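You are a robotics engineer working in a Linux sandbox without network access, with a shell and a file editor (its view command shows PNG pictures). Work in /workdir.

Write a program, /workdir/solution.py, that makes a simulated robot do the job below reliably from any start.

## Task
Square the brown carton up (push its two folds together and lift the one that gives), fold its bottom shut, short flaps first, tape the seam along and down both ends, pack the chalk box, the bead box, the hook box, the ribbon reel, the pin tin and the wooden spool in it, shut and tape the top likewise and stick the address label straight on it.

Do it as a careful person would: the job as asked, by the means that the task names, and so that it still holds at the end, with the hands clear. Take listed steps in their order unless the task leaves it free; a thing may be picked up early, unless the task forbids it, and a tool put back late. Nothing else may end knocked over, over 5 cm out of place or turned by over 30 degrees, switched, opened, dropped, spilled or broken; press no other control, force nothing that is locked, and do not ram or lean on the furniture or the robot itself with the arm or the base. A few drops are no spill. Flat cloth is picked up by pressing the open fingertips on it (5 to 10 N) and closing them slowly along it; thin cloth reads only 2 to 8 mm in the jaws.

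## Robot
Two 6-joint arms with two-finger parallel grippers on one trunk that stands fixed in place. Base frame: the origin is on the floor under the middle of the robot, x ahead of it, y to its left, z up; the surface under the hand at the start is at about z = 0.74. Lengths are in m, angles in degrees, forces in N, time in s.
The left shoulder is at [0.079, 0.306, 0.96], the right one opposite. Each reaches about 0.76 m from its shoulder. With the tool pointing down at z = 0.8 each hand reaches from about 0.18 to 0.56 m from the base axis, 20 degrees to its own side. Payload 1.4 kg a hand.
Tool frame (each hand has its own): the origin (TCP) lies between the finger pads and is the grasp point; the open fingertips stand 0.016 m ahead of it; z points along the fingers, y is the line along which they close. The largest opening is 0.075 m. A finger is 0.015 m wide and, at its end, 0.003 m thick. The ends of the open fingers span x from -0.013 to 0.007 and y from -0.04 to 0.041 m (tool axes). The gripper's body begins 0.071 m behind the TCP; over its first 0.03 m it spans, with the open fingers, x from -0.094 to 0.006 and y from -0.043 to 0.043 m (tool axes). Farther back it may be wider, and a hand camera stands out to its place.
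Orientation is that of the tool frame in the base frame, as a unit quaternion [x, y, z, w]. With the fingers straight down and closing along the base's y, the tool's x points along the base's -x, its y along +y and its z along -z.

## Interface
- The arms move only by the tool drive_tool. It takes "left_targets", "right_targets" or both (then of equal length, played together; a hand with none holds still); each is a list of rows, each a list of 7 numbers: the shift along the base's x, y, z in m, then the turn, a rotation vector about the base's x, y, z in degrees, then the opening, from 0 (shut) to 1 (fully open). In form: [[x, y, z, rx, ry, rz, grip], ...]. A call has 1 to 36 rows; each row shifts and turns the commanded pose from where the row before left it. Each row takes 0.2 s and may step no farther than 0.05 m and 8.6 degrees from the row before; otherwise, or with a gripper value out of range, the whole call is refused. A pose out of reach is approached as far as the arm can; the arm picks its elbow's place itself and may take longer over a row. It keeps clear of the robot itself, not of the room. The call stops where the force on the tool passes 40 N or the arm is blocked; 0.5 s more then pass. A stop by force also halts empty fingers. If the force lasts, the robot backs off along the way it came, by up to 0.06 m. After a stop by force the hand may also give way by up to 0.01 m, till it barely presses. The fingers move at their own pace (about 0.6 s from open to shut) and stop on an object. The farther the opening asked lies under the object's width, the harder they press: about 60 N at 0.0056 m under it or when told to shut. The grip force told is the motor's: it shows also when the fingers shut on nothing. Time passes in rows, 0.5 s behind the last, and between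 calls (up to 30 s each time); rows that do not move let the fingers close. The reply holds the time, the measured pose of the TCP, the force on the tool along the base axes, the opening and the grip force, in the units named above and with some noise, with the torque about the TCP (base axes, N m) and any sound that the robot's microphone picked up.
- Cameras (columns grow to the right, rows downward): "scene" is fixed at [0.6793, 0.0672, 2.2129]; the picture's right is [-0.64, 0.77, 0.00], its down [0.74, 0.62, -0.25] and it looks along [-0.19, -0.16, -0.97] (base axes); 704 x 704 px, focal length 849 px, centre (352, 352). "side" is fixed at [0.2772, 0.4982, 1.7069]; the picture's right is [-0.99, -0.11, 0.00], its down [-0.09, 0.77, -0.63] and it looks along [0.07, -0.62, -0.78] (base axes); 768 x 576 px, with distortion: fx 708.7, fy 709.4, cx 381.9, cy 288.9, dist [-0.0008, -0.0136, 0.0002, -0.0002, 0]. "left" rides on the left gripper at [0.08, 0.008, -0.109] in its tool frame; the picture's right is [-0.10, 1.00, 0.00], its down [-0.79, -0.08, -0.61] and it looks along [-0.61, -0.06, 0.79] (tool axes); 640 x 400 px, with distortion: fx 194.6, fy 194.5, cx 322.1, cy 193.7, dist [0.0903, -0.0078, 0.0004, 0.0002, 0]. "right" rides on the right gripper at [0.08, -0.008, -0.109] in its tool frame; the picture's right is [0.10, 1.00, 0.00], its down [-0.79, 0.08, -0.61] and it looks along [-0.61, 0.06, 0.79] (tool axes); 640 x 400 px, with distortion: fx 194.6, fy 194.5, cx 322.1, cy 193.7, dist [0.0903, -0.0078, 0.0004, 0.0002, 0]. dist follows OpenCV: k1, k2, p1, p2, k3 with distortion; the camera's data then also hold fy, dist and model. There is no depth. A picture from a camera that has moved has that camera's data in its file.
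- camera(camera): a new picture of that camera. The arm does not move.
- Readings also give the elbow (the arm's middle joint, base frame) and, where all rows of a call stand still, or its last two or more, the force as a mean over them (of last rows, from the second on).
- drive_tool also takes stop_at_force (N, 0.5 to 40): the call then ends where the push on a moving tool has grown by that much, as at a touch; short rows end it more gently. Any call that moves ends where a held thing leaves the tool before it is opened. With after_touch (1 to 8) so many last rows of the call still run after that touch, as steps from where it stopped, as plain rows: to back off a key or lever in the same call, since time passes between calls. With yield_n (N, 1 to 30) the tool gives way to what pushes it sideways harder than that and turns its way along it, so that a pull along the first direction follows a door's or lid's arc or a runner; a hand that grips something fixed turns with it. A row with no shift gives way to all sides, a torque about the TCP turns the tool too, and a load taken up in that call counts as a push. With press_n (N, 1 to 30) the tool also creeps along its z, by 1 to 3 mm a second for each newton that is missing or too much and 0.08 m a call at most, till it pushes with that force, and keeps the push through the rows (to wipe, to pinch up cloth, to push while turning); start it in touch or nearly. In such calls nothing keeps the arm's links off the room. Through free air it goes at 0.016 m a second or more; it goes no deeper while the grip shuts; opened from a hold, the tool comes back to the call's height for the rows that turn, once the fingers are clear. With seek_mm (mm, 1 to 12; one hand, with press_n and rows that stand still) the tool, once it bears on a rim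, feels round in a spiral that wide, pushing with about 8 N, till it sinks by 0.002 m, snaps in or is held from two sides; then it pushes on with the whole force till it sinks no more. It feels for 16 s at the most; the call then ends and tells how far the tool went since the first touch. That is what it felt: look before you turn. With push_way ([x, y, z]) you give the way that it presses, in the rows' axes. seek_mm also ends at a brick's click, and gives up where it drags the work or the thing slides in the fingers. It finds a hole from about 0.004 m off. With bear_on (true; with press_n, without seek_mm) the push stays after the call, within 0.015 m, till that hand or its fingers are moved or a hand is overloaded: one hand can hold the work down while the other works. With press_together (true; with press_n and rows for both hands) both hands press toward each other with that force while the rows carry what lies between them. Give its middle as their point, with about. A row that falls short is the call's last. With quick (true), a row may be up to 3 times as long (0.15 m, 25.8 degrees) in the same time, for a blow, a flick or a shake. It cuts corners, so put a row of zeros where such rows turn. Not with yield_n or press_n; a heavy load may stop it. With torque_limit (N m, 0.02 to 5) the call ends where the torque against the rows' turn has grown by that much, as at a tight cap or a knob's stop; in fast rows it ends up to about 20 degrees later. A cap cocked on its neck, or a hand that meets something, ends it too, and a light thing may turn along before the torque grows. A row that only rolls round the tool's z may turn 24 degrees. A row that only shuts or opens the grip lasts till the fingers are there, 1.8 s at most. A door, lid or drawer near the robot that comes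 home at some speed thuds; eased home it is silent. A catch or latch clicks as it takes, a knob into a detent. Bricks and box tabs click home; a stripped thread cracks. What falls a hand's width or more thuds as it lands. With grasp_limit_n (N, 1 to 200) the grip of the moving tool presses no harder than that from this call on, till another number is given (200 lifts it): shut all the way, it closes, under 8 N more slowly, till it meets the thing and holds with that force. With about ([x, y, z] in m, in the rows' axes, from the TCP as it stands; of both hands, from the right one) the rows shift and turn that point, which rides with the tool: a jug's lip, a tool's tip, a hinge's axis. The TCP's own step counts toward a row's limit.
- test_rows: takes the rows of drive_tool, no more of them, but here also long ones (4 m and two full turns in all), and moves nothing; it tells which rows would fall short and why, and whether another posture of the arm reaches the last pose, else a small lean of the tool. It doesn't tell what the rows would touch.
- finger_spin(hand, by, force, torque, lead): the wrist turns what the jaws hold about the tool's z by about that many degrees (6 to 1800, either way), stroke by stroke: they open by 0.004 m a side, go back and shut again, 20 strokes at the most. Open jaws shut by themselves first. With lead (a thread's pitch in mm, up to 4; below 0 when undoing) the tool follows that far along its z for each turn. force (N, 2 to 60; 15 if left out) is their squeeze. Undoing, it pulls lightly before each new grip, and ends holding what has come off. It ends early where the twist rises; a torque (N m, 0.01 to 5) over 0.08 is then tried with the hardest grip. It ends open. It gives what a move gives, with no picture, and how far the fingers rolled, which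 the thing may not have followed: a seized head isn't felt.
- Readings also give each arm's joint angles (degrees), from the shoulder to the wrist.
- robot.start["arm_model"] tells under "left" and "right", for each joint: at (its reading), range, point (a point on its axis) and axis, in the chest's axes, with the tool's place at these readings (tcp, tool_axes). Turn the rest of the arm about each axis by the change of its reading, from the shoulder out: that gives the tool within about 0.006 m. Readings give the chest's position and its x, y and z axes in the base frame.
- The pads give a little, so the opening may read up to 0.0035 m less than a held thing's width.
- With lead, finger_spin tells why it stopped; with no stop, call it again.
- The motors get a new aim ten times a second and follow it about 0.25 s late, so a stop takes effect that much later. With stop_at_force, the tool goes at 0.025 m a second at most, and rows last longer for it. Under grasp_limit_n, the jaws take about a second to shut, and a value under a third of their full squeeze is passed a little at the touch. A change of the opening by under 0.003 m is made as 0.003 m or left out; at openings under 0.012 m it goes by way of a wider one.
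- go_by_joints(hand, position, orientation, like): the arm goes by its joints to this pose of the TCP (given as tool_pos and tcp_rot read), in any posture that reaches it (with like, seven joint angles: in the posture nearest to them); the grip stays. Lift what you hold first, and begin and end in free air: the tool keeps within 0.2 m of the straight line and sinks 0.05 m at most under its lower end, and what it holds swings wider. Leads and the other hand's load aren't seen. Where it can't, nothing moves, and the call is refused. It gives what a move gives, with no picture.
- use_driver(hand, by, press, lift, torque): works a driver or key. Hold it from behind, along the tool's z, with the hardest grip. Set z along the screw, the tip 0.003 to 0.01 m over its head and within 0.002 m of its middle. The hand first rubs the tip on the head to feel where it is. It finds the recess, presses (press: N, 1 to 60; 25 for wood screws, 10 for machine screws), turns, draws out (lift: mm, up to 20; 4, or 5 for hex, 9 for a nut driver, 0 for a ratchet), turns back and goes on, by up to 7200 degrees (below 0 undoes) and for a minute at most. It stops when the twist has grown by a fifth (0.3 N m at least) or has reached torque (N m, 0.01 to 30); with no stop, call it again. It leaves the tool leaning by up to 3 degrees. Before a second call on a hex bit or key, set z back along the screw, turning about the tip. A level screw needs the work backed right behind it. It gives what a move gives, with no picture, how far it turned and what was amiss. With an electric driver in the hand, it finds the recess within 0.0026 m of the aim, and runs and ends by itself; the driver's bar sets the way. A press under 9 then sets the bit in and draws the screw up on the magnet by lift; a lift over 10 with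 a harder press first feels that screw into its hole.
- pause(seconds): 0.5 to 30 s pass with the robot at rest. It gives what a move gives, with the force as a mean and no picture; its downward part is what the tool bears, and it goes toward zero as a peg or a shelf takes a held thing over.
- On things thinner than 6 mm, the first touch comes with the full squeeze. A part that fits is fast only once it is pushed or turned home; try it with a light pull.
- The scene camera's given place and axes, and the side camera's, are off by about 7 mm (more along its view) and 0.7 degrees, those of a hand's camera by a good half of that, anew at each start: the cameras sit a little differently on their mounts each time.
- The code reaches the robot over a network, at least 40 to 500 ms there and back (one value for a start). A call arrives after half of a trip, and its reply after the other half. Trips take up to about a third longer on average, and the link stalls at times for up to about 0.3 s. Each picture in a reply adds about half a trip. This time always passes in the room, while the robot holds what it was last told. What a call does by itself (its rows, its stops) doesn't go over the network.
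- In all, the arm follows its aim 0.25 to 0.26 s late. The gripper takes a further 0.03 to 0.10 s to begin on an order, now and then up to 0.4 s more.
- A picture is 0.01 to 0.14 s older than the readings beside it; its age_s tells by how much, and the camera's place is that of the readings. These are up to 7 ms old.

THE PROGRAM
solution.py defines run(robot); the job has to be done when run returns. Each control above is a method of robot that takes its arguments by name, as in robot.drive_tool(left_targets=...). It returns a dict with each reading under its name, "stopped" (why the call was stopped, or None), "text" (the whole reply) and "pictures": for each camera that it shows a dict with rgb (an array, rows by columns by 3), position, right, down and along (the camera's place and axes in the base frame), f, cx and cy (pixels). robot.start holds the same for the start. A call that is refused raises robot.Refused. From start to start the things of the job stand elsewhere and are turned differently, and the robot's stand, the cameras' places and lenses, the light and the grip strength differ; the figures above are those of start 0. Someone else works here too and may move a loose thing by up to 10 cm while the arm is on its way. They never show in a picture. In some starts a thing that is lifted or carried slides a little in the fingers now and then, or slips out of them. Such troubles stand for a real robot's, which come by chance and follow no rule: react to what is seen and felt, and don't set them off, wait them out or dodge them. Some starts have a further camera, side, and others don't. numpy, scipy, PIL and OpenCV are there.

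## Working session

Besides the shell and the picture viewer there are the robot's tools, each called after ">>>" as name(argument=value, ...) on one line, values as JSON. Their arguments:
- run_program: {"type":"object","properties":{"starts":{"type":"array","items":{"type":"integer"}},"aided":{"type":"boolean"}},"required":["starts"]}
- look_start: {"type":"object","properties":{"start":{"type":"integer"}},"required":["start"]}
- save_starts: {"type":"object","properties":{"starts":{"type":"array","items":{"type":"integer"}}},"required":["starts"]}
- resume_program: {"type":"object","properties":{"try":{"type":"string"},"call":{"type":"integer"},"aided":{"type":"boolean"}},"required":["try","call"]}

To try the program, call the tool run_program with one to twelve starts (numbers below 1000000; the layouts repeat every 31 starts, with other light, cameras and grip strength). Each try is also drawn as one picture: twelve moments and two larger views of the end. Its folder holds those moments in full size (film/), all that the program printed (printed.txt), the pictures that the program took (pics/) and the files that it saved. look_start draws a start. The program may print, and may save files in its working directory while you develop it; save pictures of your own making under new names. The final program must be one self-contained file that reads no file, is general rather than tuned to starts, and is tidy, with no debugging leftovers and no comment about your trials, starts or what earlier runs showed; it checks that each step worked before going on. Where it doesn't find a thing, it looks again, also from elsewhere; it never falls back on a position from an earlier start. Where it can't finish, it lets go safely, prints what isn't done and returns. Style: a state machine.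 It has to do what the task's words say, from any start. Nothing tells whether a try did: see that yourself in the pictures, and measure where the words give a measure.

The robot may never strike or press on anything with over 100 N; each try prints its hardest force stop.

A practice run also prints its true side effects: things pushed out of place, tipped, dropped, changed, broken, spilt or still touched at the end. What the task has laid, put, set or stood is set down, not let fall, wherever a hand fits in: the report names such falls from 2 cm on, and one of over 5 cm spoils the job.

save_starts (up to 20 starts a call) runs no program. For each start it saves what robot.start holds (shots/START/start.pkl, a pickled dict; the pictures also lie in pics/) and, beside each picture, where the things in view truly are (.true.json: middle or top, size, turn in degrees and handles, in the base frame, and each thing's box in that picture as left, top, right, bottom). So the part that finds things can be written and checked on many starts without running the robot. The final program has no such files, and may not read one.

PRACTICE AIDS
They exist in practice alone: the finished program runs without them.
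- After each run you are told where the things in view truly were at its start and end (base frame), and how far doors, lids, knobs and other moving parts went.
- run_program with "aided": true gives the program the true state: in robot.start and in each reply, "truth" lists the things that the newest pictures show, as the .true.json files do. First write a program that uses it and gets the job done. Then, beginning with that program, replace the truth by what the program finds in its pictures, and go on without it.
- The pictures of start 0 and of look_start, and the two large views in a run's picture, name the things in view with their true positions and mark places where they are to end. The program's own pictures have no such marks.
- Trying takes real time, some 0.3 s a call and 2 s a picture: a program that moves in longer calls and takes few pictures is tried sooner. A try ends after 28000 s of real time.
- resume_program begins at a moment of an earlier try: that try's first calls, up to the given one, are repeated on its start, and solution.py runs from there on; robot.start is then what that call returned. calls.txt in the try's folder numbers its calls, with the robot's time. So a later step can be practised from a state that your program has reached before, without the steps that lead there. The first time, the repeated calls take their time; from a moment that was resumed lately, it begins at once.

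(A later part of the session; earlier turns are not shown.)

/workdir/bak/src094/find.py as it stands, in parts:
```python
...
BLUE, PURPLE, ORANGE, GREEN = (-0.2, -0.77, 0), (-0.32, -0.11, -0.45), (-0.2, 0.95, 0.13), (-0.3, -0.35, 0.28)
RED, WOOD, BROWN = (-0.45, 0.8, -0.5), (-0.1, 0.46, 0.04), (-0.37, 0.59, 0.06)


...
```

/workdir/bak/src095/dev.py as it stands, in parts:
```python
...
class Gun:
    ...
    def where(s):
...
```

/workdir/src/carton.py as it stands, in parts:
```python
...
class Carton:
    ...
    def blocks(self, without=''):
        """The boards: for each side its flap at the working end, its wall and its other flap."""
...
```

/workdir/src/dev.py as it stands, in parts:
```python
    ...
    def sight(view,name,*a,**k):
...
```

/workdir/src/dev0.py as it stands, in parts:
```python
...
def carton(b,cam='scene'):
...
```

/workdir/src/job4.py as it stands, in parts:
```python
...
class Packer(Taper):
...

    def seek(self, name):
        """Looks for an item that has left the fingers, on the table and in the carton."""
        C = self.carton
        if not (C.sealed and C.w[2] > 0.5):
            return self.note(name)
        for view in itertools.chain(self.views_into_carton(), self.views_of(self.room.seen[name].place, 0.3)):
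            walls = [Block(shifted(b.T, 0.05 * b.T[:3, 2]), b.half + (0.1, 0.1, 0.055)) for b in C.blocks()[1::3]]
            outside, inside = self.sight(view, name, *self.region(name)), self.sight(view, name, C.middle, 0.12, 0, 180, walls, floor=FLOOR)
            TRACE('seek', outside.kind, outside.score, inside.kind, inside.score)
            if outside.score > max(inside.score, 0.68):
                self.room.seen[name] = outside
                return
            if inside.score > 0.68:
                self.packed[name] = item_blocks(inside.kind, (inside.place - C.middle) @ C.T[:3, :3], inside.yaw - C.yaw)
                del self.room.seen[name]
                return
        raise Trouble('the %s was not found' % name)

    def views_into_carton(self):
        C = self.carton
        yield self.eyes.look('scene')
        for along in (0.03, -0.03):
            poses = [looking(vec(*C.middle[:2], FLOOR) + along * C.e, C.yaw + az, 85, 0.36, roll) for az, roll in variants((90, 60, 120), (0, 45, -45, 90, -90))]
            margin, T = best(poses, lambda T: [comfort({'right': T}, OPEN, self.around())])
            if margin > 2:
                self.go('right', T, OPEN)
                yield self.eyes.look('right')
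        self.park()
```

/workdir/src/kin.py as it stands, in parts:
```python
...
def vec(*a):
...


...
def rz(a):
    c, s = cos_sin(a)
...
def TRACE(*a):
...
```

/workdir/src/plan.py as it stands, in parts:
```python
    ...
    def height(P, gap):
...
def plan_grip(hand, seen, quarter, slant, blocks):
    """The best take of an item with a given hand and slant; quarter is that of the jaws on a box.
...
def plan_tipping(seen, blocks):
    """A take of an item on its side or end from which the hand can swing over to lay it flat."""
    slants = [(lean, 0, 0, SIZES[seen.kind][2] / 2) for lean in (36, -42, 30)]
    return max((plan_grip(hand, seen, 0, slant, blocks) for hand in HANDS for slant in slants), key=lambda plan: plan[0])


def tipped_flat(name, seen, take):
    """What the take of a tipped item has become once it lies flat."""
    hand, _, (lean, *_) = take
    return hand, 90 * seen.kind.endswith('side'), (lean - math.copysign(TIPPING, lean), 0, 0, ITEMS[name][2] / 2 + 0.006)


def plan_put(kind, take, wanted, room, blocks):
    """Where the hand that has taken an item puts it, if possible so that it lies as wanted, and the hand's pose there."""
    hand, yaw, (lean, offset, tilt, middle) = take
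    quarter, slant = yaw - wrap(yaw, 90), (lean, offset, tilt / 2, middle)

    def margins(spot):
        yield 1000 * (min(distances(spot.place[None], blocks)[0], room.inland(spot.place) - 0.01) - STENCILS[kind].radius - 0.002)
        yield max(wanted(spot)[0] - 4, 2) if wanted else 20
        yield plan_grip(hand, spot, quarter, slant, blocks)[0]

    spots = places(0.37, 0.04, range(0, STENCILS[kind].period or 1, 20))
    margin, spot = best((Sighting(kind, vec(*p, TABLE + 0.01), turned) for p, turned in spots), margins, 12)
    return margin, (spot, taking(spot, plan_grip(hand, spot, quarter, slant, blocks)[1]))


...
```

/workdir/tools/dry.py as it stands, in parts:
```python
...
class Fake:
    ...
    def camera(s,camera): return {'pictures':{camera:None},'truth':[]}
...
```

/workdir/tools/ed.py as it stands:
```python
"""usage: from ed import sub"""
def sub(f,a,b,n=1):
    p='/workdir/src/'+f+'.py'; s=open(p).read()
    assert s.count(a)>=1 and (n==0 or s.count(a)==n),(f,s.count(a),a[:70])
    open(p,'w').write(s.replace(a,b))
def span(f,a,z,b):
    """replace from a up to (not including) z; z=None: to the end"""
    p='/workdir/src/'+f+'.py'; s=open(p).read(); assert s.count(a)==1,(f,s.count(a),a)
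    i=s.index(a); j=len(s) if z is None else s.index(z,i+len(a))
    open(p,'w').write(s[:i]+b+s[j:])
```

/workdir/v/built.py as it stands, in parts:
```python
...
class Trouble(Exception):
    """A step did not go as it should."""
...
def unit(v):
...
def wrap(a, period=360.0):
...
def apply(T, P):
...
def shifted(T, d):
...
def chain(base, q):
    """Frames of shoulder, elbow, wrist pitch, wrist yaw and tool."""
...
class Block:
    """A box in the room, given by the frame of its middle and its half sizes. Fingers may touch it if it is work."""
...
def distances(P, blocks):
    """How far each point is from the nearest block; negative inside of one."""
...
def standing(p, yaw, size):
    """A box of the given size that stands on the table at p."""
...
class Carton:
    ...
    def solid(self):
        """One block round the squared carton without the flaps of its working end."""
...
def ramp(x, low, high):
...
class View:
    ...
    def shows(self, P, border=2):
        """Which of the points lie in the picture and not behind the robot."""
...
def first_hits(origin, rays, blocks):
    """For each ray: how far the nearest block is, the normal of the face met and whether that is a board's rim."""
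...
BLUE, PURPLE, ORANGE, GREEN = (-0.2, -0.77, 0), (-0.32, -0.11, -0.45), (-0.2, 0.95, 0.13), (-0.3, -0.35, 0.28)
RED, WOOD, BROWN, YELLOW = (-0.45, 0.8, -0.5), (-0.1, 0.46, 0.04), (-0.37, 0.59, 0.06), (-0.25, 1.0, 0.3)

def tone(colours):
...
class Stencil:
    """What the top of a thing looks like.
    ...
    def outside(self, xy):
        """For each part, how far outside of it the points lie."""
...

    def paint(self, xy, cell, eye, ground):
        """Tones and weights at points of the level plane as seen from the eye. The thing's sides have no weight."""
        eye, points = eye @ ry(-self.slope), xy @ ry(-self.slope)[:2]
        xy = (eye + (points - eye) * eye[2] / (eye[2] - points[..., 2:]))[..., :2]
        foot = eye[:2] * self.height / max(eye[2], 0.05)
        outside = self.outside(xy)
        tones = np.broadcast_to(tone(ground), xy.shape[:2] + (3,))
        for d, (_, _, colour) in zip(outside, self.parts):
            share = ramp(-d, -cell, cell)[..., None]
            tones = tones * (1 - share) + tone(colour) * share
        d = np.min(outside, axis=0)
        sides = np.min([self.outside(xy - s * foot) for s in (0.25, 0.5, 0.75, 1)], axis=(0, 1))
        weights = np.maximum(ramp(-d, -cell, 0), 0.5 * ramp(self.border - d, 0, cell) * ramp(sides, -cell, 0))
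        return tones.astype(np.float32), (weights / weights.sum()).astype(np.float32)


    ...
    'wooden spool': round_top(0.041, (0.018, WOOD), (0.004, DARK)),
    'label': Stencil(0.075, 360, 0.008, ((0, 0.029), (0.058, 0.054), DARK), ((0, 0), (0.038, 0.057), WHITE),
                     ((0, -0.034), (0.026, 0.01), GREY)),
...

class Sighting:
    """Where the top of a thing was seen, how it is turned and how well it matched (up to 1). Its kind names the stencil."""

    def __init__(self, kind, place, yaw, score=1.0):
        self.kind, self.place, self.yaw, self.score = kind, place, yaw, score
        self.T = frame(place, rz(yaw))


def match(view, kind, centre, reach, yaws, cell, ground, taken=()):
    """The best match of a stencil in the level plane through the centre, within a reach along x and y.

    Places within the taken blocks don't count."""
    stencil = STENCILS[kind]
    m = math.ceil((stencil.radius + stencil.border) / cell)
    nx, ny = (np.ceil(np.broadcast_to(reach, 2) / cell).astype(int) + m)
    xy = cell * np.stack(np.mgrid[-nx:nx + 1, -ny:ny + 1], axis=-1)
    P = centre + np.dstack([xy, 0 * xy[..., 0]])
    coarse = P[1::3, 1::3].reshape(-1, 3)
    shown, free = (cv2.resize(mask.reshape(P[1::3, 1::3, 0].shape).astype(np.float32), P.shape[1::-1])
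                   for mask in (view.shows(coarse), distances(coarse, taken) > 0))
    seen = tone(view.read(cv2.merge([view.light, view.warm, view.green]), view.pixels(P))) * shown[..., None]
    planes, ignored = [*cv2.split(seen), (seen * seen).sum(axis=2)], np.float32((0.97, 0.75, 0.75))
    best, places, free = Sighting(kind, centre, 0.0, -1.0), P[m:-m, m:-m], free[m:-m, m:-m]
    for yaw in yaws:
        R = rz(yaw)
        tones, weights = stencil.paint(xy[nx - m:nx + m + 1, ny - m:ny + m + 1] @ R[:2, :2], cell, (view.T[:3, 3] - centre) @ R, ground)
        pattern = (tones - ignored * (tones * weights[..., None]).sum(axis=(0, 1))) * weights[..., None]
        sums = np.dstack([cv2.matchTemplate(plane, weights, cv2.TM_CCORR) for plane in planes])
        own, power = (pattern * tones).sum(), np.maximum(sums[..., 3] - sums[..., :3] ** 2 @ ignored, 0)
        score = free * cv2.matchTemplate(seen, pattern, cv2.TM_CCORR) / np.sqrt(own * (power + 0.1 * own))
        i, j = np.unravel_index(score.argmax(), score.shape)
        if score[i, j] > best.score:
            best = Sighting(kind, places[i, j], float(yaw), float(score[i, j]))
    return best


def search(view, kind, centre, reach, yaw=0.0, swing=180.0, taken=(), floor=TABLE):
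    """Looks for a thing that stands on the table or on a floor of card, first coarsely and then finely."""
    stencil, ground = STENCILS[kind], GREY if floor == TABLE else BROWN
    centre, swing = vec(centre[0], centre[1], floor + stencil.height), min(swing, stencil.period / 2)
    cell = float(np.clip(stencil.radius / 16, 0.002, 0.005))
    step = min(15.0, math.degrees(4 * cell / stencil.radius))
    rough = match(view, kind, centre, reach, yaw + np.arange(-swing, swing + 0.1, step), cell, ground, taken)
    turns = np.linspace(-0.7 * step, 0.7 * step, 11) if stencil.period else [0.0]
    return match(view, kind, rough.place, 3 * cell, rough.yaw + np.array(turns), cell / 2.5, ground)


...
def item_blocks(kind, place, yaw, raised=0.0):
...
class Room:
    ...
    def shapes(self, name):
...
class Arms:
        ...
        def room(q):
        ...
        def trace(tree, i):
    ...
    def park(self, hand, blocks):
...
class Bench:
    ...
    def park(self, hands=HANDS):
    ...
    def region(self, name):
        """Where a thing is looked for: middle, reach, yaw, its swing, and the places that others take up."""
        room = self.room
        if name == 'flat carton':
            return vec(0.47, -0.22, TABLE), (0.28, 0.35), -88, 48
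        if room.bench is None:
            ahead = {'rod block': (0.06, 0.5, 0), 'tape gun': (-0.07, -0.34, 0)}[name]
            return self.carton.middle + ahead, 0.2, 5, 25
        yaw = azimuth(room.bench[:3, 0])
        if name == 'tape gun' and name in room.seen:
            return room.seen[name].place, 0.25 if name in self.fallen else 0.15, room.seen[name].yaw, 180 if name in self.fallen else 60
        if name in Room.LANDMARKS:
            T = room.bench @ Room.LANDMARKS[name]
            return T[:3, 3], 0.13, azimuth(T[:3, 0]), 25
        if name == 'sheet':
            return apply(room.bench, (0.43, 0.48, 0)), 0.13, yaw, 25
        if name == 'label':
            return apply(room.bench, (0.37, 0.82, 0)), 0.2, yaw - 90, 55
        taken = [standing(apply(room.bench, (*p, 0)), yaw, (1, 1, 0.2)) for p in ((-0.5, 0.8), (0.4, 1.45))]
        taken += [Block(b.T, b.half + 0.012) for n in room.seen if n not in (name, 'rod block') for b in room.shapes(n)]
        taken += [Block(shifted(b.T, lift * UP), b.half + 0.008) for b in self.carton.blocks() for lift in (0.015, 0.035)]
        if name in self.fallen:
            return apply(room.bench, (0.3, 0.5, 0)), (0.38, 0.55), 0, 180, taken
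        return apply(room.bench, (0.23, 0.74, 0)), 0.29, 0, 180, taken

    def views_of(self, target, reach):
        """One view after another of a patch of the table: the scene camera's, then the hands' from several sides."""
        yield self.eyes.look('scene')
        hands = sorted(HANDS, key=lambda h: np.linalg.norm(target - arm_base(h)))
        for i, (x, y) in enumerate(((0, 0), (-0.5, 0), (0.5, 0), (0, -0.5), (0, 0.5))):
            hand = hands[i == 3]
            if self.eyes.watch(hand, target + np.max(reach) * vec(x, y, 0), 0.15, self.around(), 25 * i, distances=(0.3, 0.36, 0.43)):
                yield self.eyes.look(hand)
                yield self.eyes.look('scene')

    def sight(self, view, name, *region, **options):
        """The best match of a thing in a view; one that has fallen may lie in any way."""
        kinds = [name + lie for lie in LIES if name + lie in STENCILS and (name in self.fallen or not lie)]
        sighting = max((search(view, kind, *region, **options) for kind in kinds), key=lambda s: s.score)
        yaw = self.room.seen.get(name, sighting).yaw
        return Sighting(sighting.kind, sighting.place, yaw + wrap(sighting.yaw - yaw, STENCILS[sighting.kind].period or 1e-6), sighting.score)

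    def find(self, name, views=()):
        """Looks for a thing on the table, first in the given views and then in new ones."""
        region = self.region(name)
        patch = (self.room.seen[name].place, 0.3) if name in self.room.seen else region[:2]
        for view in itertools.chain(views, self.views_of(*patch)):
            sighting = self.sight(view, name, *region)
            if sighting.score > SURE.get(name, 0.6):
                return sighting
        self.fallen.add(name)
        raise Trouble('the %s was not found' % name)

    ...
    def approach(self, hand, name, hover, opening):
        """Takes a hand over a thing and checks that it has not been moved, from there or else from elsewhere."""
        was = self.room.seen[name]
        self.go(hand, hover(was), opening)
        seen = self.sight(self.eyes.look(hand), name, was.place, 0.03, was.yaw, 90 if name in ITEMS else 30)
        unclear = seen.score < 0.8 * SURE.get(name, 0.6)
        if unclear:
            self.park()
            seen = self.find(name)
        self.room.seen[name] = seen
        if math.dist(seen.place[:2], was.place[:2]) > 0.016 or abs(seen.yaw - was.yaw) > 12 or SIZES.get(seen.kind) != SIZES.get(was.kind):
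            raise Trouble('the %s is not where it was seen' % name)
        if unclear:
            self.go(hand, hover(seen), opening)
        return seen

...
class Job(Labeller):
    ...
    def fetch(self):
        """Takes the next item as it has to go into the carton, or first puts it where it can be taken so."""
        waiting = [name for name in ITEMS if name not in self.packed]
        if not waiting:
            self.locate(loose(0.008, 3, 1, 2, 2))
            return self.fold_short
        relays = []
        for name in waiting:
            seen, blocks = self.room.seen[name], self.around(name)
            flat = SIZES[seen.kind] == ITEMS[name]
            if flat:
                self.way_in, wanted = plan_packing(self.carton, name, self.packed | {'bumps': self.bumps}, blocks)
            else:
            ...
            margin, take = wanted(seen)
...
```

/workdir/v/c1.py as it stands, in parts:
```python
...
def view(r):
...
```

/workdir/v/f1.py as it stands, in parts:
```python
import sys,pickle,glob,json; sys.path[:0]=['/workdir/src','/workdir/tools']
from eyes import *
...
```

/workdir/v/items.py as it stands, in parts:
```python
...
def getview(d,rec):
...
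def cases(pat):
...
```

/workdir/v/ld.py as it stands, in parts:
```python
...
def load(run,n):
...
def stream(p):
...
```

View /workdir/v/a.png

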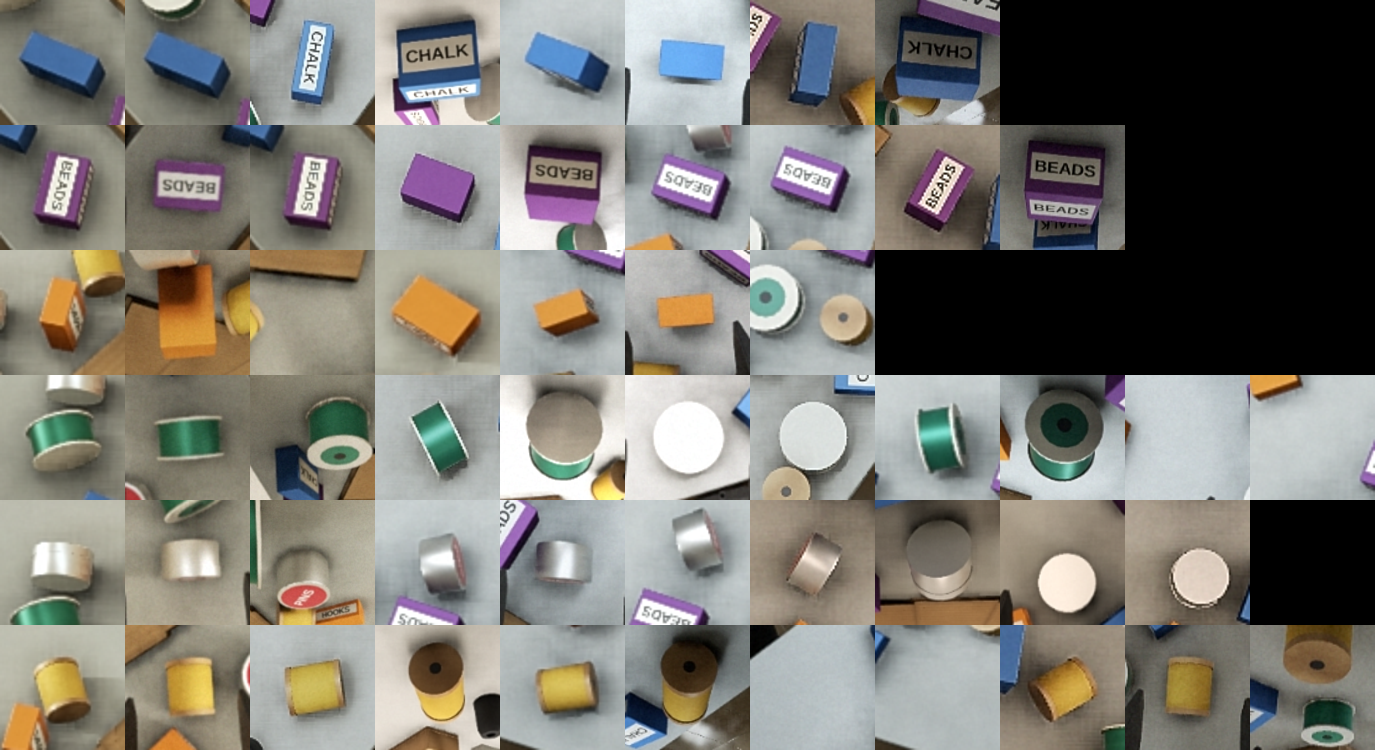

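```bash
cd /workdir; cat > /tmp/e.py <<'X'
import sys; sys.path.insert(0,'/workdir/tools')
from ed import *
span('find',"    def paint(self, xy, cell, eye, ground):","    'label': Stencil",'''    def coat(self, xy, cell, tones):
        """The tones at points of the top, laid over others."""
        for d, (_, _, colour) in zip(self.outside(xy), self.parts):
            tones = tones + (tone(colour) - tones) * ramp(-d, -cell, cell)[..., None]
        return tones

    def paint(self, xy, cell, eye, ground):
        """Tones and weights at points of the level plane as seen from the eye. The thing's sides have no weight."""
        eye, points = eye @ ry(-self.slope), xy @ ry(-self.slope)[:2]
        xy = (eye + (points - eye) * eye[2] / (eye[2] - points[..., 2:]))[..., :2]
        foot = eye[:2] * self.height / max(eye[2], 0.05)
        d = np.min(self.outside(xy), axis=0)
        sides = np.min([self.outside(xy - s * foot) for s in (0.25, 0.5, 0.75, 1)], axis=(0, 1))
        weights = np.maximum(ramp(-d, -cell, 0), 0.5 * ramp(self.border - d, 0, cell) * ramp(sides, -cell, 0))
        return self.coat(xy, cell, tone(ground)), weights


class Solid:
    """What a box or a round thing looks like from all sides when it lies turned by R. Its level is that of its middle."""

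    def __init__(self, size, R, period, top, bottom, front, body, rim=None):
        self.half, self.R, self.period, self.top, self.bottom, self.front = vec(*size) / 2, R, period, top, bottom, front
        self.body, self.rim = body, rim
        self.size = tuple(np.round(np.abs(R) @ size, 4))
        self.height, self.radius, self.border = self.size[2] / 2, math.hypot(*self.size[:2]) / 2, 0.022

    def paint(self, xy, cell, eye, ground):
        eye, h = eye @ self.R, self.half
        d = xy @ self.R[:2] - eye + 1e-9
        near, far = (-np.sign(d) * h - eye) / d, (np.sign(d) * h - eye) / d
        if self.rim:
            a, b = (d[..., :2] ** 2).sum(axis=-1), d[..., :2] @ eye[:2]
            root = np.sqrt(np.maximum(b * b - a * (eye[:2] @ eye[:2] - h[0] ** 2), 0))
            near[..., :2], far[..., :2] = ((-b - root) / a)[..., None], ((-b + root) / a)[..., None]
        hit, face, P = near.max(axis=-1) < far.min(axis=-1), near.argmax(axis=-1)[..., None], eye + d * near.max(axis=-1)[..., None]
        plain, end = tone(self.body), self.top if eye[2] > 0 else self.bottom
        if self.rim:
            tones, normal = np.where(np.abs(P[..., 2:]) > h[2] - 0.003, tone(self.rim), plain), P * (1, 1, 0) / h[0]
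        else:
            tones, normal = np.where((face == 1) & (eye[1] < 0), self.front.coat(P[..., ::2], cell, plain), plain), np.sign(P) * (face == (0, 1, 2))
        tones, normal = np.where(face == 2, end.coat(P[..., :2], cell, plain), tones), np.where(face == 2, np.sign(eye[2]) * UP, normal)
        tones[..., 0] -= 0.35 * (1 - normal @ self.R[2]) * (1 + tones[..., 0])
        away = cell * cv2.distanceTransform((~hit).astype(np.uint8), cv2.DIST_L2, 3)
        return cv2.GaussianBlur(np.where(hit[..., None], tones, tone(ground)), (0, 0), 0.7), np.where(hit, 1, 0.5 * (away < 0.01))


def box_looks(size, colour):
    def face(a, b, *label):
        return Stencil(size[2], 180, 0.01, ((0, 0), vec(a, b) / 2, colour), *[((0, 0), vec(0.43 * a, 0.275 * b), c) for c in label])

    return face(*size[:2], PRINTED), face(*size[:2]), face(*size[::2], PRINTED), colour


def round_looks(size, top, bottom, body, rim):
    ends = [Stencil(size[2], 0, 0.01, *[((0, 0), *ring) for ring in [(size[0] / 2, rim), *rings]]) for rings in (top, bottom)]
    return *ends, None, body, rim


ITEMS = {'chalk box': (0.056, 0.044, 0.024), 'bead box': (0.05, 0.036, 0.034), 'hook box': (0.058, 0.038, 0.02),
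         'ribbon reel': (0.052, 0.052, 0.028), 'pin tin': (0.046, 0.046, 0.026), 'wooden spool': (0.036, 0.036, 0.041)}
BOXES = {'chalk box': BLUE, 'bead box': PURPLE, 'hook box': ORANGE}
ROUNDS = {'ribbon reel': ([(0.0145, GREEN), (0.0045, DARK)], [], RIBBON, WHITE), 'pin tin': ([(0.0195, RED)], [], PRINTED, WHITE),
          'wooden spool': ([(0.004, DARK)], [(0.004, DARK)], YELLOW, WOOD)}
LOOKS = {name: box_looks(size, BOXES[name]) if name in BOXES else round_looks(size, *ROUNDS[name]) for name, size in ITEMS.items()}

# The ways in which a fallen item can lie. On a side or an end, its x runs along what was its height.
LIES = {' upright': np.eye(3), ' upside down': rx(180), ' on its side': ry(90) @ rz(90),
        ' on its other side': ry(90) @ rz(-90), ' on its end': ry(90)}
FALLEN = {name + lie: Solid(ITEMS[name], R, 360 * (name in BOXES or i > 1), *LOOKS[name])
          for name in ITEMS for i, (lie, R) in enumerate(LIES.items()) if name in BOXES or i < 3}
SIZES = ITEMS | {kind: solid.size for kind, solid in FALLEN.items()}
STENCILS = {
    **FALLEN, **{name: LOOKS[name][0] for name in ITEMS},
''')
sub('find',"RED, WOOD, BROWN, YELLOW = (-0.45, 0.8, -0.5), (-0.1, 0.46, 0.04), (-0.37, 0.59, 0.06), (-0.25, 1.0, 0.3)","RED, WOOD, BROWN = (-0.45, 0.8, -0.5), (-0.1, 0.46, 0.04), (-0.37, 0.59, 0.06)\nYELLOW, RIBBON = (-0.2, 1.0, 0.3), (-0.55, -0.7, 0.55)")
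sub('find','''        pattern = (tones''','''        tones, weights = tones.astype(np.float32), (weights / weights.sum()).astype(np.float32)
        pattern = (tones''')
sub('find','''        score = free * cv2.matchTemplate(seen, pattern, cv2.TM_CCORR) / np.sqrt(own * (power + 0.1 * own))
''','''        score = cv2.matchTemplate(seen, pattern, cv2.TM_CCORR) / np.sqrt(own * (power + 0.1 * own))
        if kind in FALLEN:
            lines = grain(tones, cell)
            score = 0.5 * score + 0.6 * cv2.matchTemplate(edges, lines, cv2.TM_CCORR) / (lines * lines).sum()
        score *= free
''')
sub('find',"    for yaw in yaws:\n        R = rz(yaw)","    edges = kind in FALLEN and grain(seen, cell) * cv2.erode(shown, None, iterations=2)[..., None]\n    for yaw in yaws:\n        R = rz(yaw)")
sub('find',"def match(",'''def grain(tones, cell):
    """The way that edges run in a picture, as unit vectors of their doubled angle, or nothing where there are none."""
    smooth = cv2.GaussianBlur(tones, (0, 0), 0.001 / cell)
    x, y = (cv2.Sobel(smooth, -1, i, 1 - i, scale=0.001 / 8 / cell) for i in (0, 1))
    return np.dstack([(x * x - y * y).sum(axis=2), (2 * x * y).sum(axis=2)]) / ((x * x + y * y).sum(axis=2, keepdims=True) + 0.02 ** 2)


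def match(''')
X
python3 /tmp/e.py; cat > /tmp/q.py <<'X'
import sys; sys.path.insert(0,'/workdir/v')
from items import *
for d,n,base,rec,t in sorted(list(cases('096_start*'))+[c for c in cases('095_start13') if c[1]==644],key=lambda c:c[2]):
    if t['tilt']>30:
        v=getview(d,rec); c=vec(*t['centre'])
        if not v.shows(c[None])[0]: continue
        t0=time.time(); R=sorted([search(v,base+l,c,0.025) for l in LIES if base+l in STENCILS],key=lambda s:-s.score); s=R[0]
        e=v.T[:3,3]-c
        print(d[-2:],n,base[:5],v.camera[0],'el%.0f'%math.degrees(math.asin(unit(e)[2])),'t%d y%d z%.0f'%(t['tilt'],t['yaw'],(c[2]-.74)*2000),'|',s.kind[len(base):],'%.2f'%s.score,((s.place-c)[:2]*1000).astype(int),'dy%.0f'%wrap(s.yaw-t['yaw'],90),'|',R[1].kind[len(base):],'%.2f'%R[1].score)
print(time.time()-t0)
X
python3 /tmp/q.py
```

```text
13 106 bead  s el75 t90 y-149 z36 |  on its other side 0.99 [0 0] dy1 |  upright 0.96
13 108 bead  r el86 t90 y-149 z36 |  on its other side 1.02 [-1  0] dy1 |  upright 0.99
13 168 bead  s el75 t90 y-146 z36 |  on its other side 0.99 [-1  0] dy0 |  upright 0.96
17 92 bead  s el77 t90 y11 z36 |  on its side 1.07 [0 0] dy-0 |  upside down 1.03
17 94 bead  r el33 t90 y11 z36 |  upside down 0.99 [0 2] dy-0 |  on its side 0.98
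19 101 bead  s el75 t90 y92 z36 |  on its other side 1.01 [ 2 -1] dy0 |  upright 0.98
19 166 bead  s el75 t90 y92 z36 |  on its other side 1.01 [6 5] dy-2 |  upright 0.97
t9 89 bead  s el75 t90 y-170 z36 |  on its other side 1.01 [0 0] dy1 |  upright 0.98
t9 91 bead  r el35 t90 y-170 z36 |  on its other side 1.00 [ 0 -2] dy1 |  upright 0.97
13 106 chalk s el71 t90 y110 z44 |  on its side 1.07 [-1  0] dy-1 |  on its end 0.80
13 168 chalk s el71 t90 y110 z44 |  on its side 1.06 [-1  0] dy-1 |  on its end 0.80
17 92 chalk s el80 t90 y111 z44 |  on its other side 0.98 [0 0] dy0 |  on its side 0.84
17 109 chalk l el33 t90 y111 z44 |  on its other side 0.97 [0 0] dy0 |  on its side 0.91
19 101 chalk s el69 t90 y0 z56 |  on its end 1.01 [ 2 -2] dy0 |  on its side 0.82
19 103 chalk r el86 t90 y0 z56 |  on its end 1.04 [ 1 -1] dy0 |  on its side 0.78
t9 89 chalk s el74 t90 y30 z44 |  on its side 0.99 [0 0] dy0 |  on its end 0.80
t9 104 chalk r el35 t90 y30 z44 |  on its side 0.90 [ 1 -1] dy0 |  on its other side 0.77
13 106 hook  s el66 t90 y120 z58 |  on its end 0.93 [-1  0] dy0 |  on its side 0.67
13 118 hook  l el33 t90 y120 z58 |  on its end 0.88 [-2  0] dy-6 |  upside down 0.67
13 129 hook  l el59 t90 y120 z58 |  on its side 0.50 [ 12 -31] dy-35 |  on its end 0.36
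13 168 hook  s el61 t180 y99 z20 |  upside down 1.01 [-2  1] dy1 |  on its side 0.73
19 101 hook  s el76 t90 y-140 z58 |  on its end 1.02 [ 2 -2] dy1 |  on its side 0.63
19 116 hook  l el86 t90 y-140 z58 |  on its end 1.06 [0 1] dy-1 |  on its side 0.70
19 166 hook  s el76 t90 y-140 z58 |  on its end 0.49 [  4 -32] dy-14 |  upside down 0.43
13 106 pin t s el64 t86 y134 z46 |  on its side 0.79 [-4  0] dy-3 |  upside down 0.52
13 131 pin t l el88 t86 y134 z46 |  on its side 0.89 [-3  0] dy-5 |  upside down 0.58
13 141 pin t l el35 t86 y134 z46 |  on its side 0.35 [ -4 -14] dy-35 |  upright 0.28
19 101 pin t s el73 t86 y-148 z46 |  on its side 0.59 [ 0 -2] dy-2 |  upright 0.38
19 130 pin t r el86 t86 y-148 z46 |  on its side 0.56 [0 1] dy-2 |  upside down 0.37
19 166 pin t s el73 t86 y-148 z46 |  on its side 0.47 [18  5] dy7 |  upright 0.42
t9 89 pin t s el79 t86 y14 z46 |  on its side 0.78 [6 1] dy-1 |  upside down 0.48
t9 118 pin t l el34 t86 y14 z46 |  on its side 0.79 [0 6] dy-3 |  upside down 0.53
t9 129 pin t l el80 t86 y14 z46 |  upside down 1.07 [ 2 14] dy-14 |  on its side 0.56
t9 156 pin t s el79 t86 y14 z46 |  upside down 1.03 [ 2 13] dy-14 |  on its side 0.53
13 644 pin t s el66 t86 y-175 z46 |  on its side 0.74 [-2  0] dy12 |  upside down 0.52
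13 106 ribbo s el66 t90 y-30 z52 |  on its side 0.85 [-2  0] dy2 |  upright 0.33
13 143 ribbo l el88 t90 y-30 z52 |  on its side 0.96 [-1  0] dy0 |  upright 0.48
13 154 ribbo l el31 t90 y-30 z52 |  upright 0.94 [ 20 -21] dy30 |  upside down 0.84
17 92 ribbo s el81 t90 y-30 z52 |  on its side 0.87 [-2  1] dy0 |  upright 0.45
17 123 ribbo r el34 t90 y-30 z52 |  on its side 0.86 [0 0] dy0 |  upside down 0.39
17 134 ribbo r el85 t180 y142 z28 |  upside down 0.89 [0 0] dy38 |  upright 0.35
17 149 ribbo s el82 t180 y140 z28 |  upside down 0.82 [0 0] dy40 |  upright 0.42
19 101 ribbo s el71 t90 y-150 z52 |  on its side 0.86 [ 0 -4] dy2 |  upright 0.37
19 141 ribbo r el35 t90 y-150 z52 |  on its side 0.88 [0 0] dy0 |  upright 0.39
19 152 ribbo r el67 t90 y-150 z52 |  upside down 0.25 [-22  32] dy-30 |  on its side 0.16
19 166 ribbo s el71 t90 y-150 z52 |  upside down 0.15 [  0 -13] dy-30 |  on its side 0.10
t9 89 ribbo s el73 t90 y130 z52 |  on its side 0.84 [0 0] dy1 |  upright 0.37
t9 131 ribbo l el35 t90 y130 z52 |  on its side 0.91 [-2 -1] dy1 |  upright 0.41
t9 141 ribbo l el80 t90 y130 z52 |  upright 1.06 [28 -3] dy-40 |  upside down 0.73
t9 156 ribbo s el73 t90 y130 z52 |  upright 0.91 [28 -4] dy-40 |  upside down 0.61
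13 106 woode s el64 t90 y150 z36 |  on its side 0.88 [-2  0] dy0 |  upright 0.65
13 156 woode l el84 t90 y150 z36 |  on its side 0.98 [-1  0] dy0 |  upright 0.67
17 92 woode s el84 t90 y131 z36 |  on its side 1.04 [ 0 -1] dy-0 |  upright 0.65
17 137 woode l el33 t90 y131 z36 |  on its side 0.99 [-1  0] dy-0 |  upright 0.61
19 101 woode s el77 t90 y-150 z36 |  on its side 1.01 [ 2 -2] dy0 |  upside down 0.66
19 154 woode r el35 t90 y-150 z36 |  on its side 0.95 [2 0] dy0 |  upright 0.56
19 164 woode r el68 t90 y-150 z36 |  on its side 0.14 [22 27] dy-17 |  upright 0.05
19 166 woode s el77 t90 y-150 z36 |  on its side 0.13 [16 29] dy-17 |  upright 0.03
t9 89 woode s el73 t90 y70 z36 |  on its side 0.96 [0 0] dy-1 |  upside down 0.61
t9 144 woode r el83 t90 y70 z36 |  on its side 1.03 [0 0] dy1 |  upside down 0.70
t9 154 woode r el30 t90 y70 z36 |  on its side 0.59 [-28 -32] dy-10 |  upside down 0.41
t9 156 woode s el73 t90 y70 z36 |  on its side 0.16 [ 31 -14] dy42 |  upright 0.13
0.3368699550628662
```

```bash
cd /workdir; cat > /tmp/e.py <<'X'
import sys; sys.path.insert(0,'/workdir/tools')
from ed import *
span('find',"# The ways in which a fallen","FALLEN =",'''LIES = {' upright': np.eye(3), ' upside down': rx(180), ' on its side': rx(90), ' on its other side': rx(-90), ' on its end': ry(90)}
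''')
sub('find','''class Sighting:''','''def alike(kind, other_kind):
    """Whether a thing takes up the same room when it lies in either way."""
    return np.allclose(SIZES.get(kind, 0), SIZES.get(other_kind, 0), atol=0.003)


class Sighting:''')
sub('find',"def match(view, kind, centre, reach, yaws, cell, ground, taken=()):","def match(view, kind, centre, reach, yaws, cell, ground, vacant=None):")
sub('find',"    Places within the taken blocks don't count.","    If given, vacant tells at which points the thing can be.")
sub('find',"distances(coarse, taken) > 0))","(vacant or view.shows)(coarse) | (not vacant)))")
sub('find',"(vacant or view.shows)(coarse) | (not vacant)))","vacant(coarse) if vacant else np.ones(len(coarse))))")
sub('find',"swing=180.0, taken=(), floor","swing=180.0, vacant=None, floor"); sub('find',"cell, ground, taken)","cell, ground, vacant)")
sub('find',"stencil.radius / 16, 0.002, 0.005","stencil.radius / 16, 0.003 if kind in FALLEN else 0.002, 0.005")
sub('plan',"plan_grip(hand, seen, 0, slant, blocks) for hand in HANDS for slant in slants)","plan_grip(hand, seen, quarter, slant, blocks) for hand in HANDS for slant in slants)")
sub('plan',"    slants = [(lean, 0, 0, SIZES[seen.kind][2] / 2) for lean in (36, -42, 30)]","    quarter, slants = 90 * seen.kind.endswith('side'), [(lean, 0, 0, SIZES[seen.kind][2] / 2) for lean in (36, -42, 30)]")
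sub('plan','''def tipped_flat(name, seen, take):''','''def tipped_flat(name, take):''')
sub('plan','''    hand, _, (lean, *_) = take
    return hand, 90 * seen.kind.endswith('side'), (''','''    hand, yaw, (lean, *_) = take
    return hand, yaw, (''')
sub('plan',"range(0, STENCILS[kind].period or 1, 20))","range(0, 180, 20) if STENCILS[kind].period else [0])")
sub('job',"flat = SIZES[seen.kind] == ITEMS[name]","flat = alike(seen.kind, name)"); sub('job',"tipped_flat(name, seen, take)","tipped_flat(name, take)")
sub('job1',"SIZES.get(seen.kind) != SIZES.get(was.kind)","not alike(seen.kind, was.kind)")
sub('job1',"90 if name in ITEMS else 30","180 if name in ITEMS else 30")
span('job1',"        kinds = [name + lie","    def find(",'''        kinds = [kind for kind in FALLEN if kind.startswith(name) and name in self.fallen] or [name]
        seen = max((search(view, kind, *region, **options) for kind in kinds), key=lambda s: s.score)
        yaw, period = self.room.seen.get(name, seen).yaw, min(STENCILS[seen.kind].period, 180 if name in ITEMS else 360)
        return Sighting(seen.kind, seen.place, yaw + wrap(seen.yaw - yaw, period or 1e-6), seen.score)

''')
span('job1',"        taken = [standing(apply(room.bench","    def views_of(",'''        others = [b for n in room.seen if n not in (name, 'rod block') for b in room.shapes(n)]
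        taken = [standing(apply(room.bench, (*p, 0)), yaw, (1, 1, 0.2)) for p in ((-0.5, 0.8), (-0.5, 0), (0.4, 1.45))]
        taken += [Block(b.T, b.half + 0.012) for b in others]
        taken += [Block(shifted(b.T, lift * UP), b.half + 0.008) for b in self.carton.blocks() for lift in (0.015, 0.035)]
        if name in self.fallen:
            return apply(room.bench, (0.3, 0.5, 0)), (0.38, 0.55), 0, 180, vacancy(taken, others + [self.carton.solid()] + self.carton.blocks())
        return apply(room.bench, (0.23, 0.74, 0)), 0.29, 0, 180, vacancy(taken)

''')
sub('find',"vacant(coarse) if","vacant(coarse, view.T[:3, 3]) if")
sub('find',"def search(",'''def vacancy(taken, screens=()):
    """A test for points that lie outside of the taken blocks and, as seen from an eye, not behind the screens."""
    def vacant(P, eye):
        far = np.linalg.norm(P - eye, axis=1)
        return (distances(P, taken) > 0) & (first_hits(eye, (P - eye) / far[:, None], screens)[0] > far if screens else True)

    return vacant


def search(''')
X
python3 /tmp/e.py; cat src/carton.py | sed -n 1,74p; cat > /tmp/q.py <<'X'
import sys; sys.path.insert(0,'/workdir/v')
from items import *
for run in sys.argv[1:]:
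    r,s=run.split('/'); d=f'/workdir/runs/{r}_start{s}'
    n=[int(l.split()[3]) for l in open(d+'/trace.txt') if l.startswith('== fetch')][0]; j=load(run,n)
    f=[x for x in stream(d+'/fits.pkl') if x[0]<=n][-1]
    for rec in f[3][:2]:
        v=getview(d,rec); o=[]; t0=time.time()
        for name in ITEMS:
            j.fallen={name}; reg=j.region(name); own=j.room.shapes(name); a=vacancy([Block(b.T,b.half+0.012) for b in own],own)
            S=j.sight(v,name,*reg[:4],lambda P,e: reg[4](P,e)&a(P,e))
            o.append('%s %.2f %s'%(S.kind[:3]+S.kind[-4:],S.score,np.round(apply(inv(j.room.bench),S.place)[:2],2)))
        print(run,v.camera[0],*o,'%.0fs'%(time.time()-t0))
X
export OMP_NUM_THREADS=1; python3 /tmp/q.py 095/9 095/13 095/18 & python3 /tmp/q.py 094/0 094/4 094/5 094/7; wait
```

```text
from body import *


# ---------------------------------------------------------------- the carton's shape

LENGTH, WIDTH, BOARD, FLAP, SLOT = 0.22, 0.15, 0.0035, 0.075, 0.003
END = LENGTH / 2 + BOARD
SIDES = 'LRNF'
SHUT = dict.fromkeys(SIDES, 90.0)
RIM = {'L': 0.0475, 'R': 0.0475, 'N': 0.051, 'F': 0.051}
SPAN = {'L': WIDTH / 2, 'R': WIDTH / 2, 'N': LENGTH / 2, 'F': LENGTH / 2}
SHELL = np.array([(x, y, z) for x in np.linspace(-1, 1, 9) for y in np.linspace(-1, 1, 7) for z in (0, 0.15, 0.4, 1)
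                  if max(abs(x), abs(y)) == 1])


class Carton:
    """Pose and shape of the carton.

    Its frame sits in the middle of the near long wall: x runs along that wall to the right, y across
    to the far wall and z toward the end that is worked on. The sides are Left, Right, Near and Far.
    A flap's angle is 0 in line with its wall and 90 when shut. Sealed: the other end is shut."""

    def __init__(self, T, skew, flaps=None, sealed=False):
        self.T, self.skew, self.sealed = T, skew, sealed
        self.flaps = dict.fromkeys(SIDES, 0.0) | (flaps or {})
        self.e, self.f, self.w = T[:3, :3].T
        self.g = T[:3, :3] @ heading(skew)
        self.middle = T[:3, 3] + WIDTH / 2 * self.g
        self.yaw = azimuth(self.e)
        self.top = self.middle + (RIM['N'] + BOARD) * self.w

    def but(self, T=None, skew=None, **flaps):
        return Carton(self.T if T is None else T, self.skew if skew is None else skew, self.flaps | flaps, self.sealed)

    def nudged(self, d):
        """The carton after a shift (3), a turn about its middle (3) and changes of skew (1) and flaps (4)."""
        T = shifted(about(self.middle, spin(d[3:6])) @ self.T, d[:3])
        return self.but(T, self.skew + d[6], **{k: self.flaps[k] + x for k, x in zip(SIDES, d[7:])})

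    def hinge(self, k):
        """The middle of a flap's crease, the inward normal of its wall and the crease's direction."""
        if k in 'LR':
            s = 1 if k == 'R' else -1
            return self.middle + s * LENGTH / 2 * self.e + RIM[k] * self.w, s * cross(self.w, self.g), self.g
        s = 1 if k == 'F' else -1
        return self.middle + s * WIDTH / 2 * self.g + RIM[k] * self.w, -s * self.f, self.e

    def blocks(self, without=''):
        """The boards: for each side its flap at the working end, its wall and its other flap."""
        out = []
        for k in SIDES:
            p, n, t = self.hinge(k)
            for i, (root, way, angle, size) in enumerate([
                    (p, self.w, self.flaps[k], FLAP), (p, -self.w, 0, 2 * RIM[k]),
                    (p - 2 * RIM[k] * self.w, -self.w, 90 * self.sealed, FLAP)]):
                c, s = cos_sin(angle)
                along, outward = c * way + s * n, s * way - c * n
                T = frame(root + size / 2 * along + BOARD / 2 * outward, np.column_stack([t, along, outward]))
                if i or k not in without:
                    out.append(Block(T, (SPAN[k] - (SLOT if i != 1 else 0), size / 2, BOARD / 2), True))
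        return out

    def points(self):
        """Points all round the walls and the straight flaps."""
        along, across, up = SHELL.T
        low, high = (RIM['N'] + (BOARD if shut else FLAP) for shut in (self.sealed, min(self.flaps.values()) > 80))
        return (self.middle + np.outer(along * (LENGTH / 2 + BOARD), self.e) + np.outer(across * (WIDTH / 2 + BOARD), self.g)
                + np.outer(up * (low + high) - low, self.w))

    def solid(self):
        """One block round the squared carton without the flaps of its working end."""
        open_end = 0 if self.sealed else FLAP / 2
        half = vec(LENGTH / 2, WIDTH / 2, RIM['N'] + open_end) + BOARD
        return Block(frame(self.middle - open_end * self.w, self.T[:3, :3]), half, True)
095/9 s chaight 0.28 [0.19 0.84] beaside 0.37 [0.11 0.73] hoodown 0.42 [0.26 0.82] ribside 0.35 [0.11 0.2 ] pindown 0.41 [ 0.29 -0.  ] woodown 0.28 [0.03 0.38] 17s
095/9 l cha end 0.41 [0.34 0.45] bea end 0.42 [0.36 0.42] hoo end 0.67 [0.35 0.4 ] ribside 0.32 [0.29 0.52] pinside 0.52 [0.28 0.52] wooight 0.39 [0.57 0.04] 16s
095/13 s chaight 0.30 [0.52 0.87] beaight 0.31 [0.52 0.87] hooight 0.36 [0.37 0.43] ribdown 0.25 [0.53 0.86] pinside 0.39 [0.01 0.88] woodown 0.24 [0.29 0.62] 16s
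095/13 l chaside 0.38 [0.4  0.37] bea end 0.43 [0.4  0.37] hoo end 0.75 [0.42 0.36] ribside 0.41 [0.42 0.37] pindown 0.47 [0.42 0.56] wooside 0.36 [0.61 0.6 ] 16s
095/18 s chaside 0.50 [0.04 0.65] beaside 0.32 [0.51 0.91] hooside 0.46 [0.12 0.36] ribside 0.49 [0.04 0.65] pinside 0.43 [0.01 0.8 ] woodown 0.29 [0.34 0.4 ] 17s
095/18 l chaside 0.31 [0.26 0.54] beadown 0.35 [0.63 0.03] hoo end 0.88 [ 0.47 -0.03] ribside 0.39 [0.61 0.09] pinside 0.51 [0.32 0.42] wooside 0.61 [ 0.45 -0.02] 16sTraceback (most recent call last):
  File "/tmp/q.py", line 10, in <module>
    j.fallen={name}; reg=j.region(name); own=j.room.shapes(name); a=vacancy([Block(b.T,b.half+0.012) for b in own],own)
                         ~~~~~~~~^^^^^^
  File "/workdir/src/job1.py", line 62, in region
    others = [b for n in room.seen if n not in (name, 'rod block') for b in room.shapes(n)]
                                                                            ~~~~~~~~~~~^^^
  File "/workdir/src/room.py", line 41, in shapes
    return item_blocks(self.seen[name].kind, T[:3, 3], self.seen[name].yaw)
                       ^^^^^^^^^^^^^^^^^^^^
AttributeError: 'Sighting' object has no attribute 'kind'
```

```bash
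cd /workdir; ls runs/094_start5 | grep -v state_ | tr '\n' ' '; cat > /tmp/e.py <<'X'
import sys; sys.path.insert(0,'/workdir/tools')
from ed import *
span('find','def vacancy(','def search(','''def vacancy(taken, screens=None):
    """A test for points that lie outside of the taken blocks; with screens, an eye must also look down on them freely."""
    def vacant(P, eye):
        far = np.linalg.norm(P - eye, axis=1)
        rays = (P - eye) / far[:, None]
        in_sight = not screens or (rays[:, 2] < -0.6) & (first_hits(eye, rays, screens)[0] > far)
        return (distances(P, taken) > 0) & in_sight

    return vacant


''')
span('job4','    def seek(','    def views_into_carton','''    def seek(self, name):
        """Looks for an item that has left the fingers: on the table and, if it left them near it, in the carton."""
        C, place, sightings = self.carton, self.room.seen[name].place, []
        away = distances(vec(*place[:2], C.middle[2])[None], [C.solid()])[0] if C.sealed and C.w[2] > 0.5 else 1.0
        taken = [Block(shifted(b.T, 0.05 * b.T[:3, 2]), b.half + (0.1, 0.1, 0.055)) for b in C.blocks()[1::3]]
        taken += [standing(C.middle + rz(C.yaw) @ blocks[0].T[:3, 3], 0, (0.03, 0.03, 0.1)) for blocks in self.packed.values()]
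        self.park()
        for view in itertools.chain(self.views_into_carton() if away < 0.07 else (), self.views_of(place, 0.3)):
            seen = self.sight(view, name, *self.region(name))
            sightings.append((seen.score, False, seen))
            if away < 0.07:
                seen = self.sight(view, name, C.middle, 0.12, 0, 180, vacancy(taken, C.blocks()), floor=FLOOR)
                sightings.append((seen.score + 0.1 * (away < -0.02), True, seen))
            score, inside, seen = max(sightings, key=lambda s: s[0])
            TRACE('seek', away, [(round(s[0], 2), s[2].kind[len(name):]) for s in sightings[-2:]])
            if score > 0.75:
                break
        if score < 0.53:
            raise Trouble('the %s was not found' % name)
        self.room.seen[name] = seen
        if inside:
            self.packed[name] = item_blocks(seen.kind, (seen.place - C.middle) @ C.T[:3, :3], seen.yaw - C.yaw)
            del self.room.seen[name]

''')
X
python3 /tmp/e.py; cat v/dry.py; cat v/rooms.py | head -30
```

```text
calls.txt film film.png finds.pkl fits.pkl log.txt pics printed.txt solution.py trace.txt """kinematic dry run: dry.py [-v] seed layouts..."""
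import sys,time,builtins,traceback; sys.path[:0]=['/workdir/src','/workdir/v']
import kin; V='-v' in sys.argv; A=[a for a in sys.argv[1:] if a!='-v']
NOTES=[]
def TR(*a):
    if V: print('   ',*[np.round(x,3) if isinstance(x,(float,np.ndarray)) else x for x in a])
kin.TRACE=TR
from job import *
import job as J,job2,job3,job4,job5,job1
from rooms import room,flat
class Bot:
    class Refused(Exception): pass
    def __init__(s): s.T={h:chain(READ_BASES[h],vec(18*SIDE[h],7,103,70,0,0))[-1] for h in HANDS}; s.w=dict.fromkeys(HANDS,.075); s.obj=dict.fromkeys(HANDS,0); s.t=0
    def pause(s,**k):
        r=dict(stopped=None,text='')
        for h in HANDS: r.update({h+'_tool_pos':s.T[h][:3,3],h+'_tcp_rot':Rot.from_matrix(s.T[h][:3,:3]).as_quat(),h+'_grip_width':s.w[h],h+'_force':[0,0,0]})
        return r
    def drive_tool(s,**k):
        for h in HANDS:
            for r in k.get(h+'_targets',[]):
                s.T[h]=frame(s.T[h][:3,3]+r[:3],spin(r[3:6])@s.T[h][:3,:3]); s.t+=.2
                if r[6]>0: s.obj[h]=0
                s.w[h]=max(r[6]*OPEN,s.obj[h])
        s.t+=.8; return s.pause()
class Dry(Job):
    def survey(s):
        s.arms.true_up({h:Truing(h,s.rng.normal(size=23)*(seed>0)) for h in HANDS}); s.room=room(s.lay); s.carton=flat(s.lay); s.gun_home=s.room.seen['tape gun']; s.eyes.scene_eye=vec(.68,.07,2.2)
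        s.arms.feel=lambda h,step,trail:(s.arms.shift(h,3*step),s.arms.tip(h)[2]+(0.004 if step[:2].any() else -0.002))[1]
        g=s.arms.grip
        def grip(h,o,**k):
            if o==0: s.arms.robot.obj[h]=s.wide
            g(h,o,**k)
        s.arms.grip=grip; s.park(); return s.clear_bench
    def locate(s,spread,watchers=HANDS,cameras=(),guesses=()):
        for h in watchers: s.eyes.watch(h,s.carton.middle,.16,s.around()) or NOTES.append('nowatch')
        if len(guesses)==2 and guesses[1].f[2]<-0.08 and abs(guesses[1].w[2])>.5: s.carton=guesses[1]
        elif watchers: d=np.zeros(11); d[[0,1,5]]=s.rng.normal(size=3)*(.004,.004,1.2)*(seed>0); s.carton=s.carton.nudged(d)
        if s.carton.flaps['N']==88: s.carton=s.carton.but(**SHUT)
        return s.carton
    def review(s): pass
    def note(s,*a): pass
    def approach(s,h,n,hover,o): s.go(h,hover(s.room.seen[n]),o); s.wide=0.021 if 'gun' in n else s.wide; return s.room.seen[n]
    def pinch(s,h,f): s.wide=.0035; Job.pinch(s,h,f)
    def lift_item(s,n,take): s.wide=girth(s.room.seen[n].kind,take[1]); s.lifts+=1; Job.lift_item(s,n,take)
    def strips(s): return [5]
    def peel(s): s.wide=0; Job.peel(s)
    def views_of_label(s,p): yield type('V',(),dict(camera=''))
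    def find_label(s): return label_place(s.carton)
job5.search_hanging=lambda v,L:(1,np.eye(4))
rq=job2.required
def req(plan,what):
    if plan[0]<4 and what!='take an item': NOTES.append('%s %.0f'%(what,plan[0]))
    return rq(plan,what)
for m in (J,job2,job3,job4,job5): m.required=req
builtins.PEEK=lambda *a:None
builtins.BLAME=lambda: print('     at','<'.join('%s:%d'%(f.name,f.lineno) for f in traceback.extract_tb(sys.exc_info()[2])[:1:-1]))
def CP(j,st):
    t=time.process_time(); 
    if t-j.t>12: NOTES.append('cpu %s %.0f'%(j.st,t-j.t))
    j.t,j.st=t,st.__name__; V and print('==',st.__name__)
builtins.CHECKPOINT=CP
J.TRIES=4
def make(l):
    j=Dry(Bot()); j.lay=l; j.rng=np.random.default_rng(seed*100+l); j.lifts=0; j.t=time.process_time(); return j
seed=int(A[0]) if A else 0
if __name__=='__main__':
  for l in map(int,A[1:]):
    t=time.process_time(); NOTES.clear(); j=make(l); out=[]; real=builtins.print
    if not V: builtins.print=lambda *a:out.append(' '.join(map(str,a)))
    try: j.run(j.survey)
    except Exception: out.append(''.join(traceback.format_exc().splitlines(True)[-5:]))
    builtins.print=real
    print(l,'t%.0f cpu%.0f lifts%d'%(j.arms.robot.t,time.process_time()-t,j.lifts),'; '.join(dict.fromkeys(NOTES)),'|',' '.join(o.strip()[:20 if o.startswith('Not') else 500] for o in dict.fromkeys(out)),flush=True)
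import sys,pickle,time; sys.path.insert(0,'/workdir/src'); sys.path.insert(0,'/workdir/v')
from room import *
from lay import things
from c1 import flat
np.set_printoptions(precision=3,suppress=True,linewidth=200)
OUT=pickle.load(open('/workdir/v/d5.pkl','rb'))
def room(s):
    R=Room(); T=things(s)
    for n,S in OUT[s].items():
        t=T.get('address label' if n=='label' else n)
        if t and n!='rod block': R.seen[n]=Sighting(n,vec(*t['centre'][:2],t['foot_top_z'][1]),t['yaw'])
        elif S.score>{'tape gun':0.8,'rod block':0.45,'sheet':0.5}.get(n,9): R.seen[n]=S; S.kind=n
    R.anchor()
    if 'tape gun' not in R.seen: G=R.bench@R.LANDMARKS['tape gun']; R.seen['tape gun']=Sighting('tape gun',G[:3,3]+0.057*UP,azimuth(G[:3,0]))
    return R
if __name__=='__main__':
    for s in range(31): R=room(s); print(s,R.bench[:2,3],round(azimuth(R.bench[:3,0])),len(R.seen),end=' | ')
    T=frame((0.4,-0.2,0.9),pointing(10,60)); B=R.blocks(); t=time.time()
    for i in range(1000): comfort({'right':T},0,B)
    print(time.time()-t,len(B),pointing(20,50,30)-axes(heading(20,50),heading(110))@rz(30))
```

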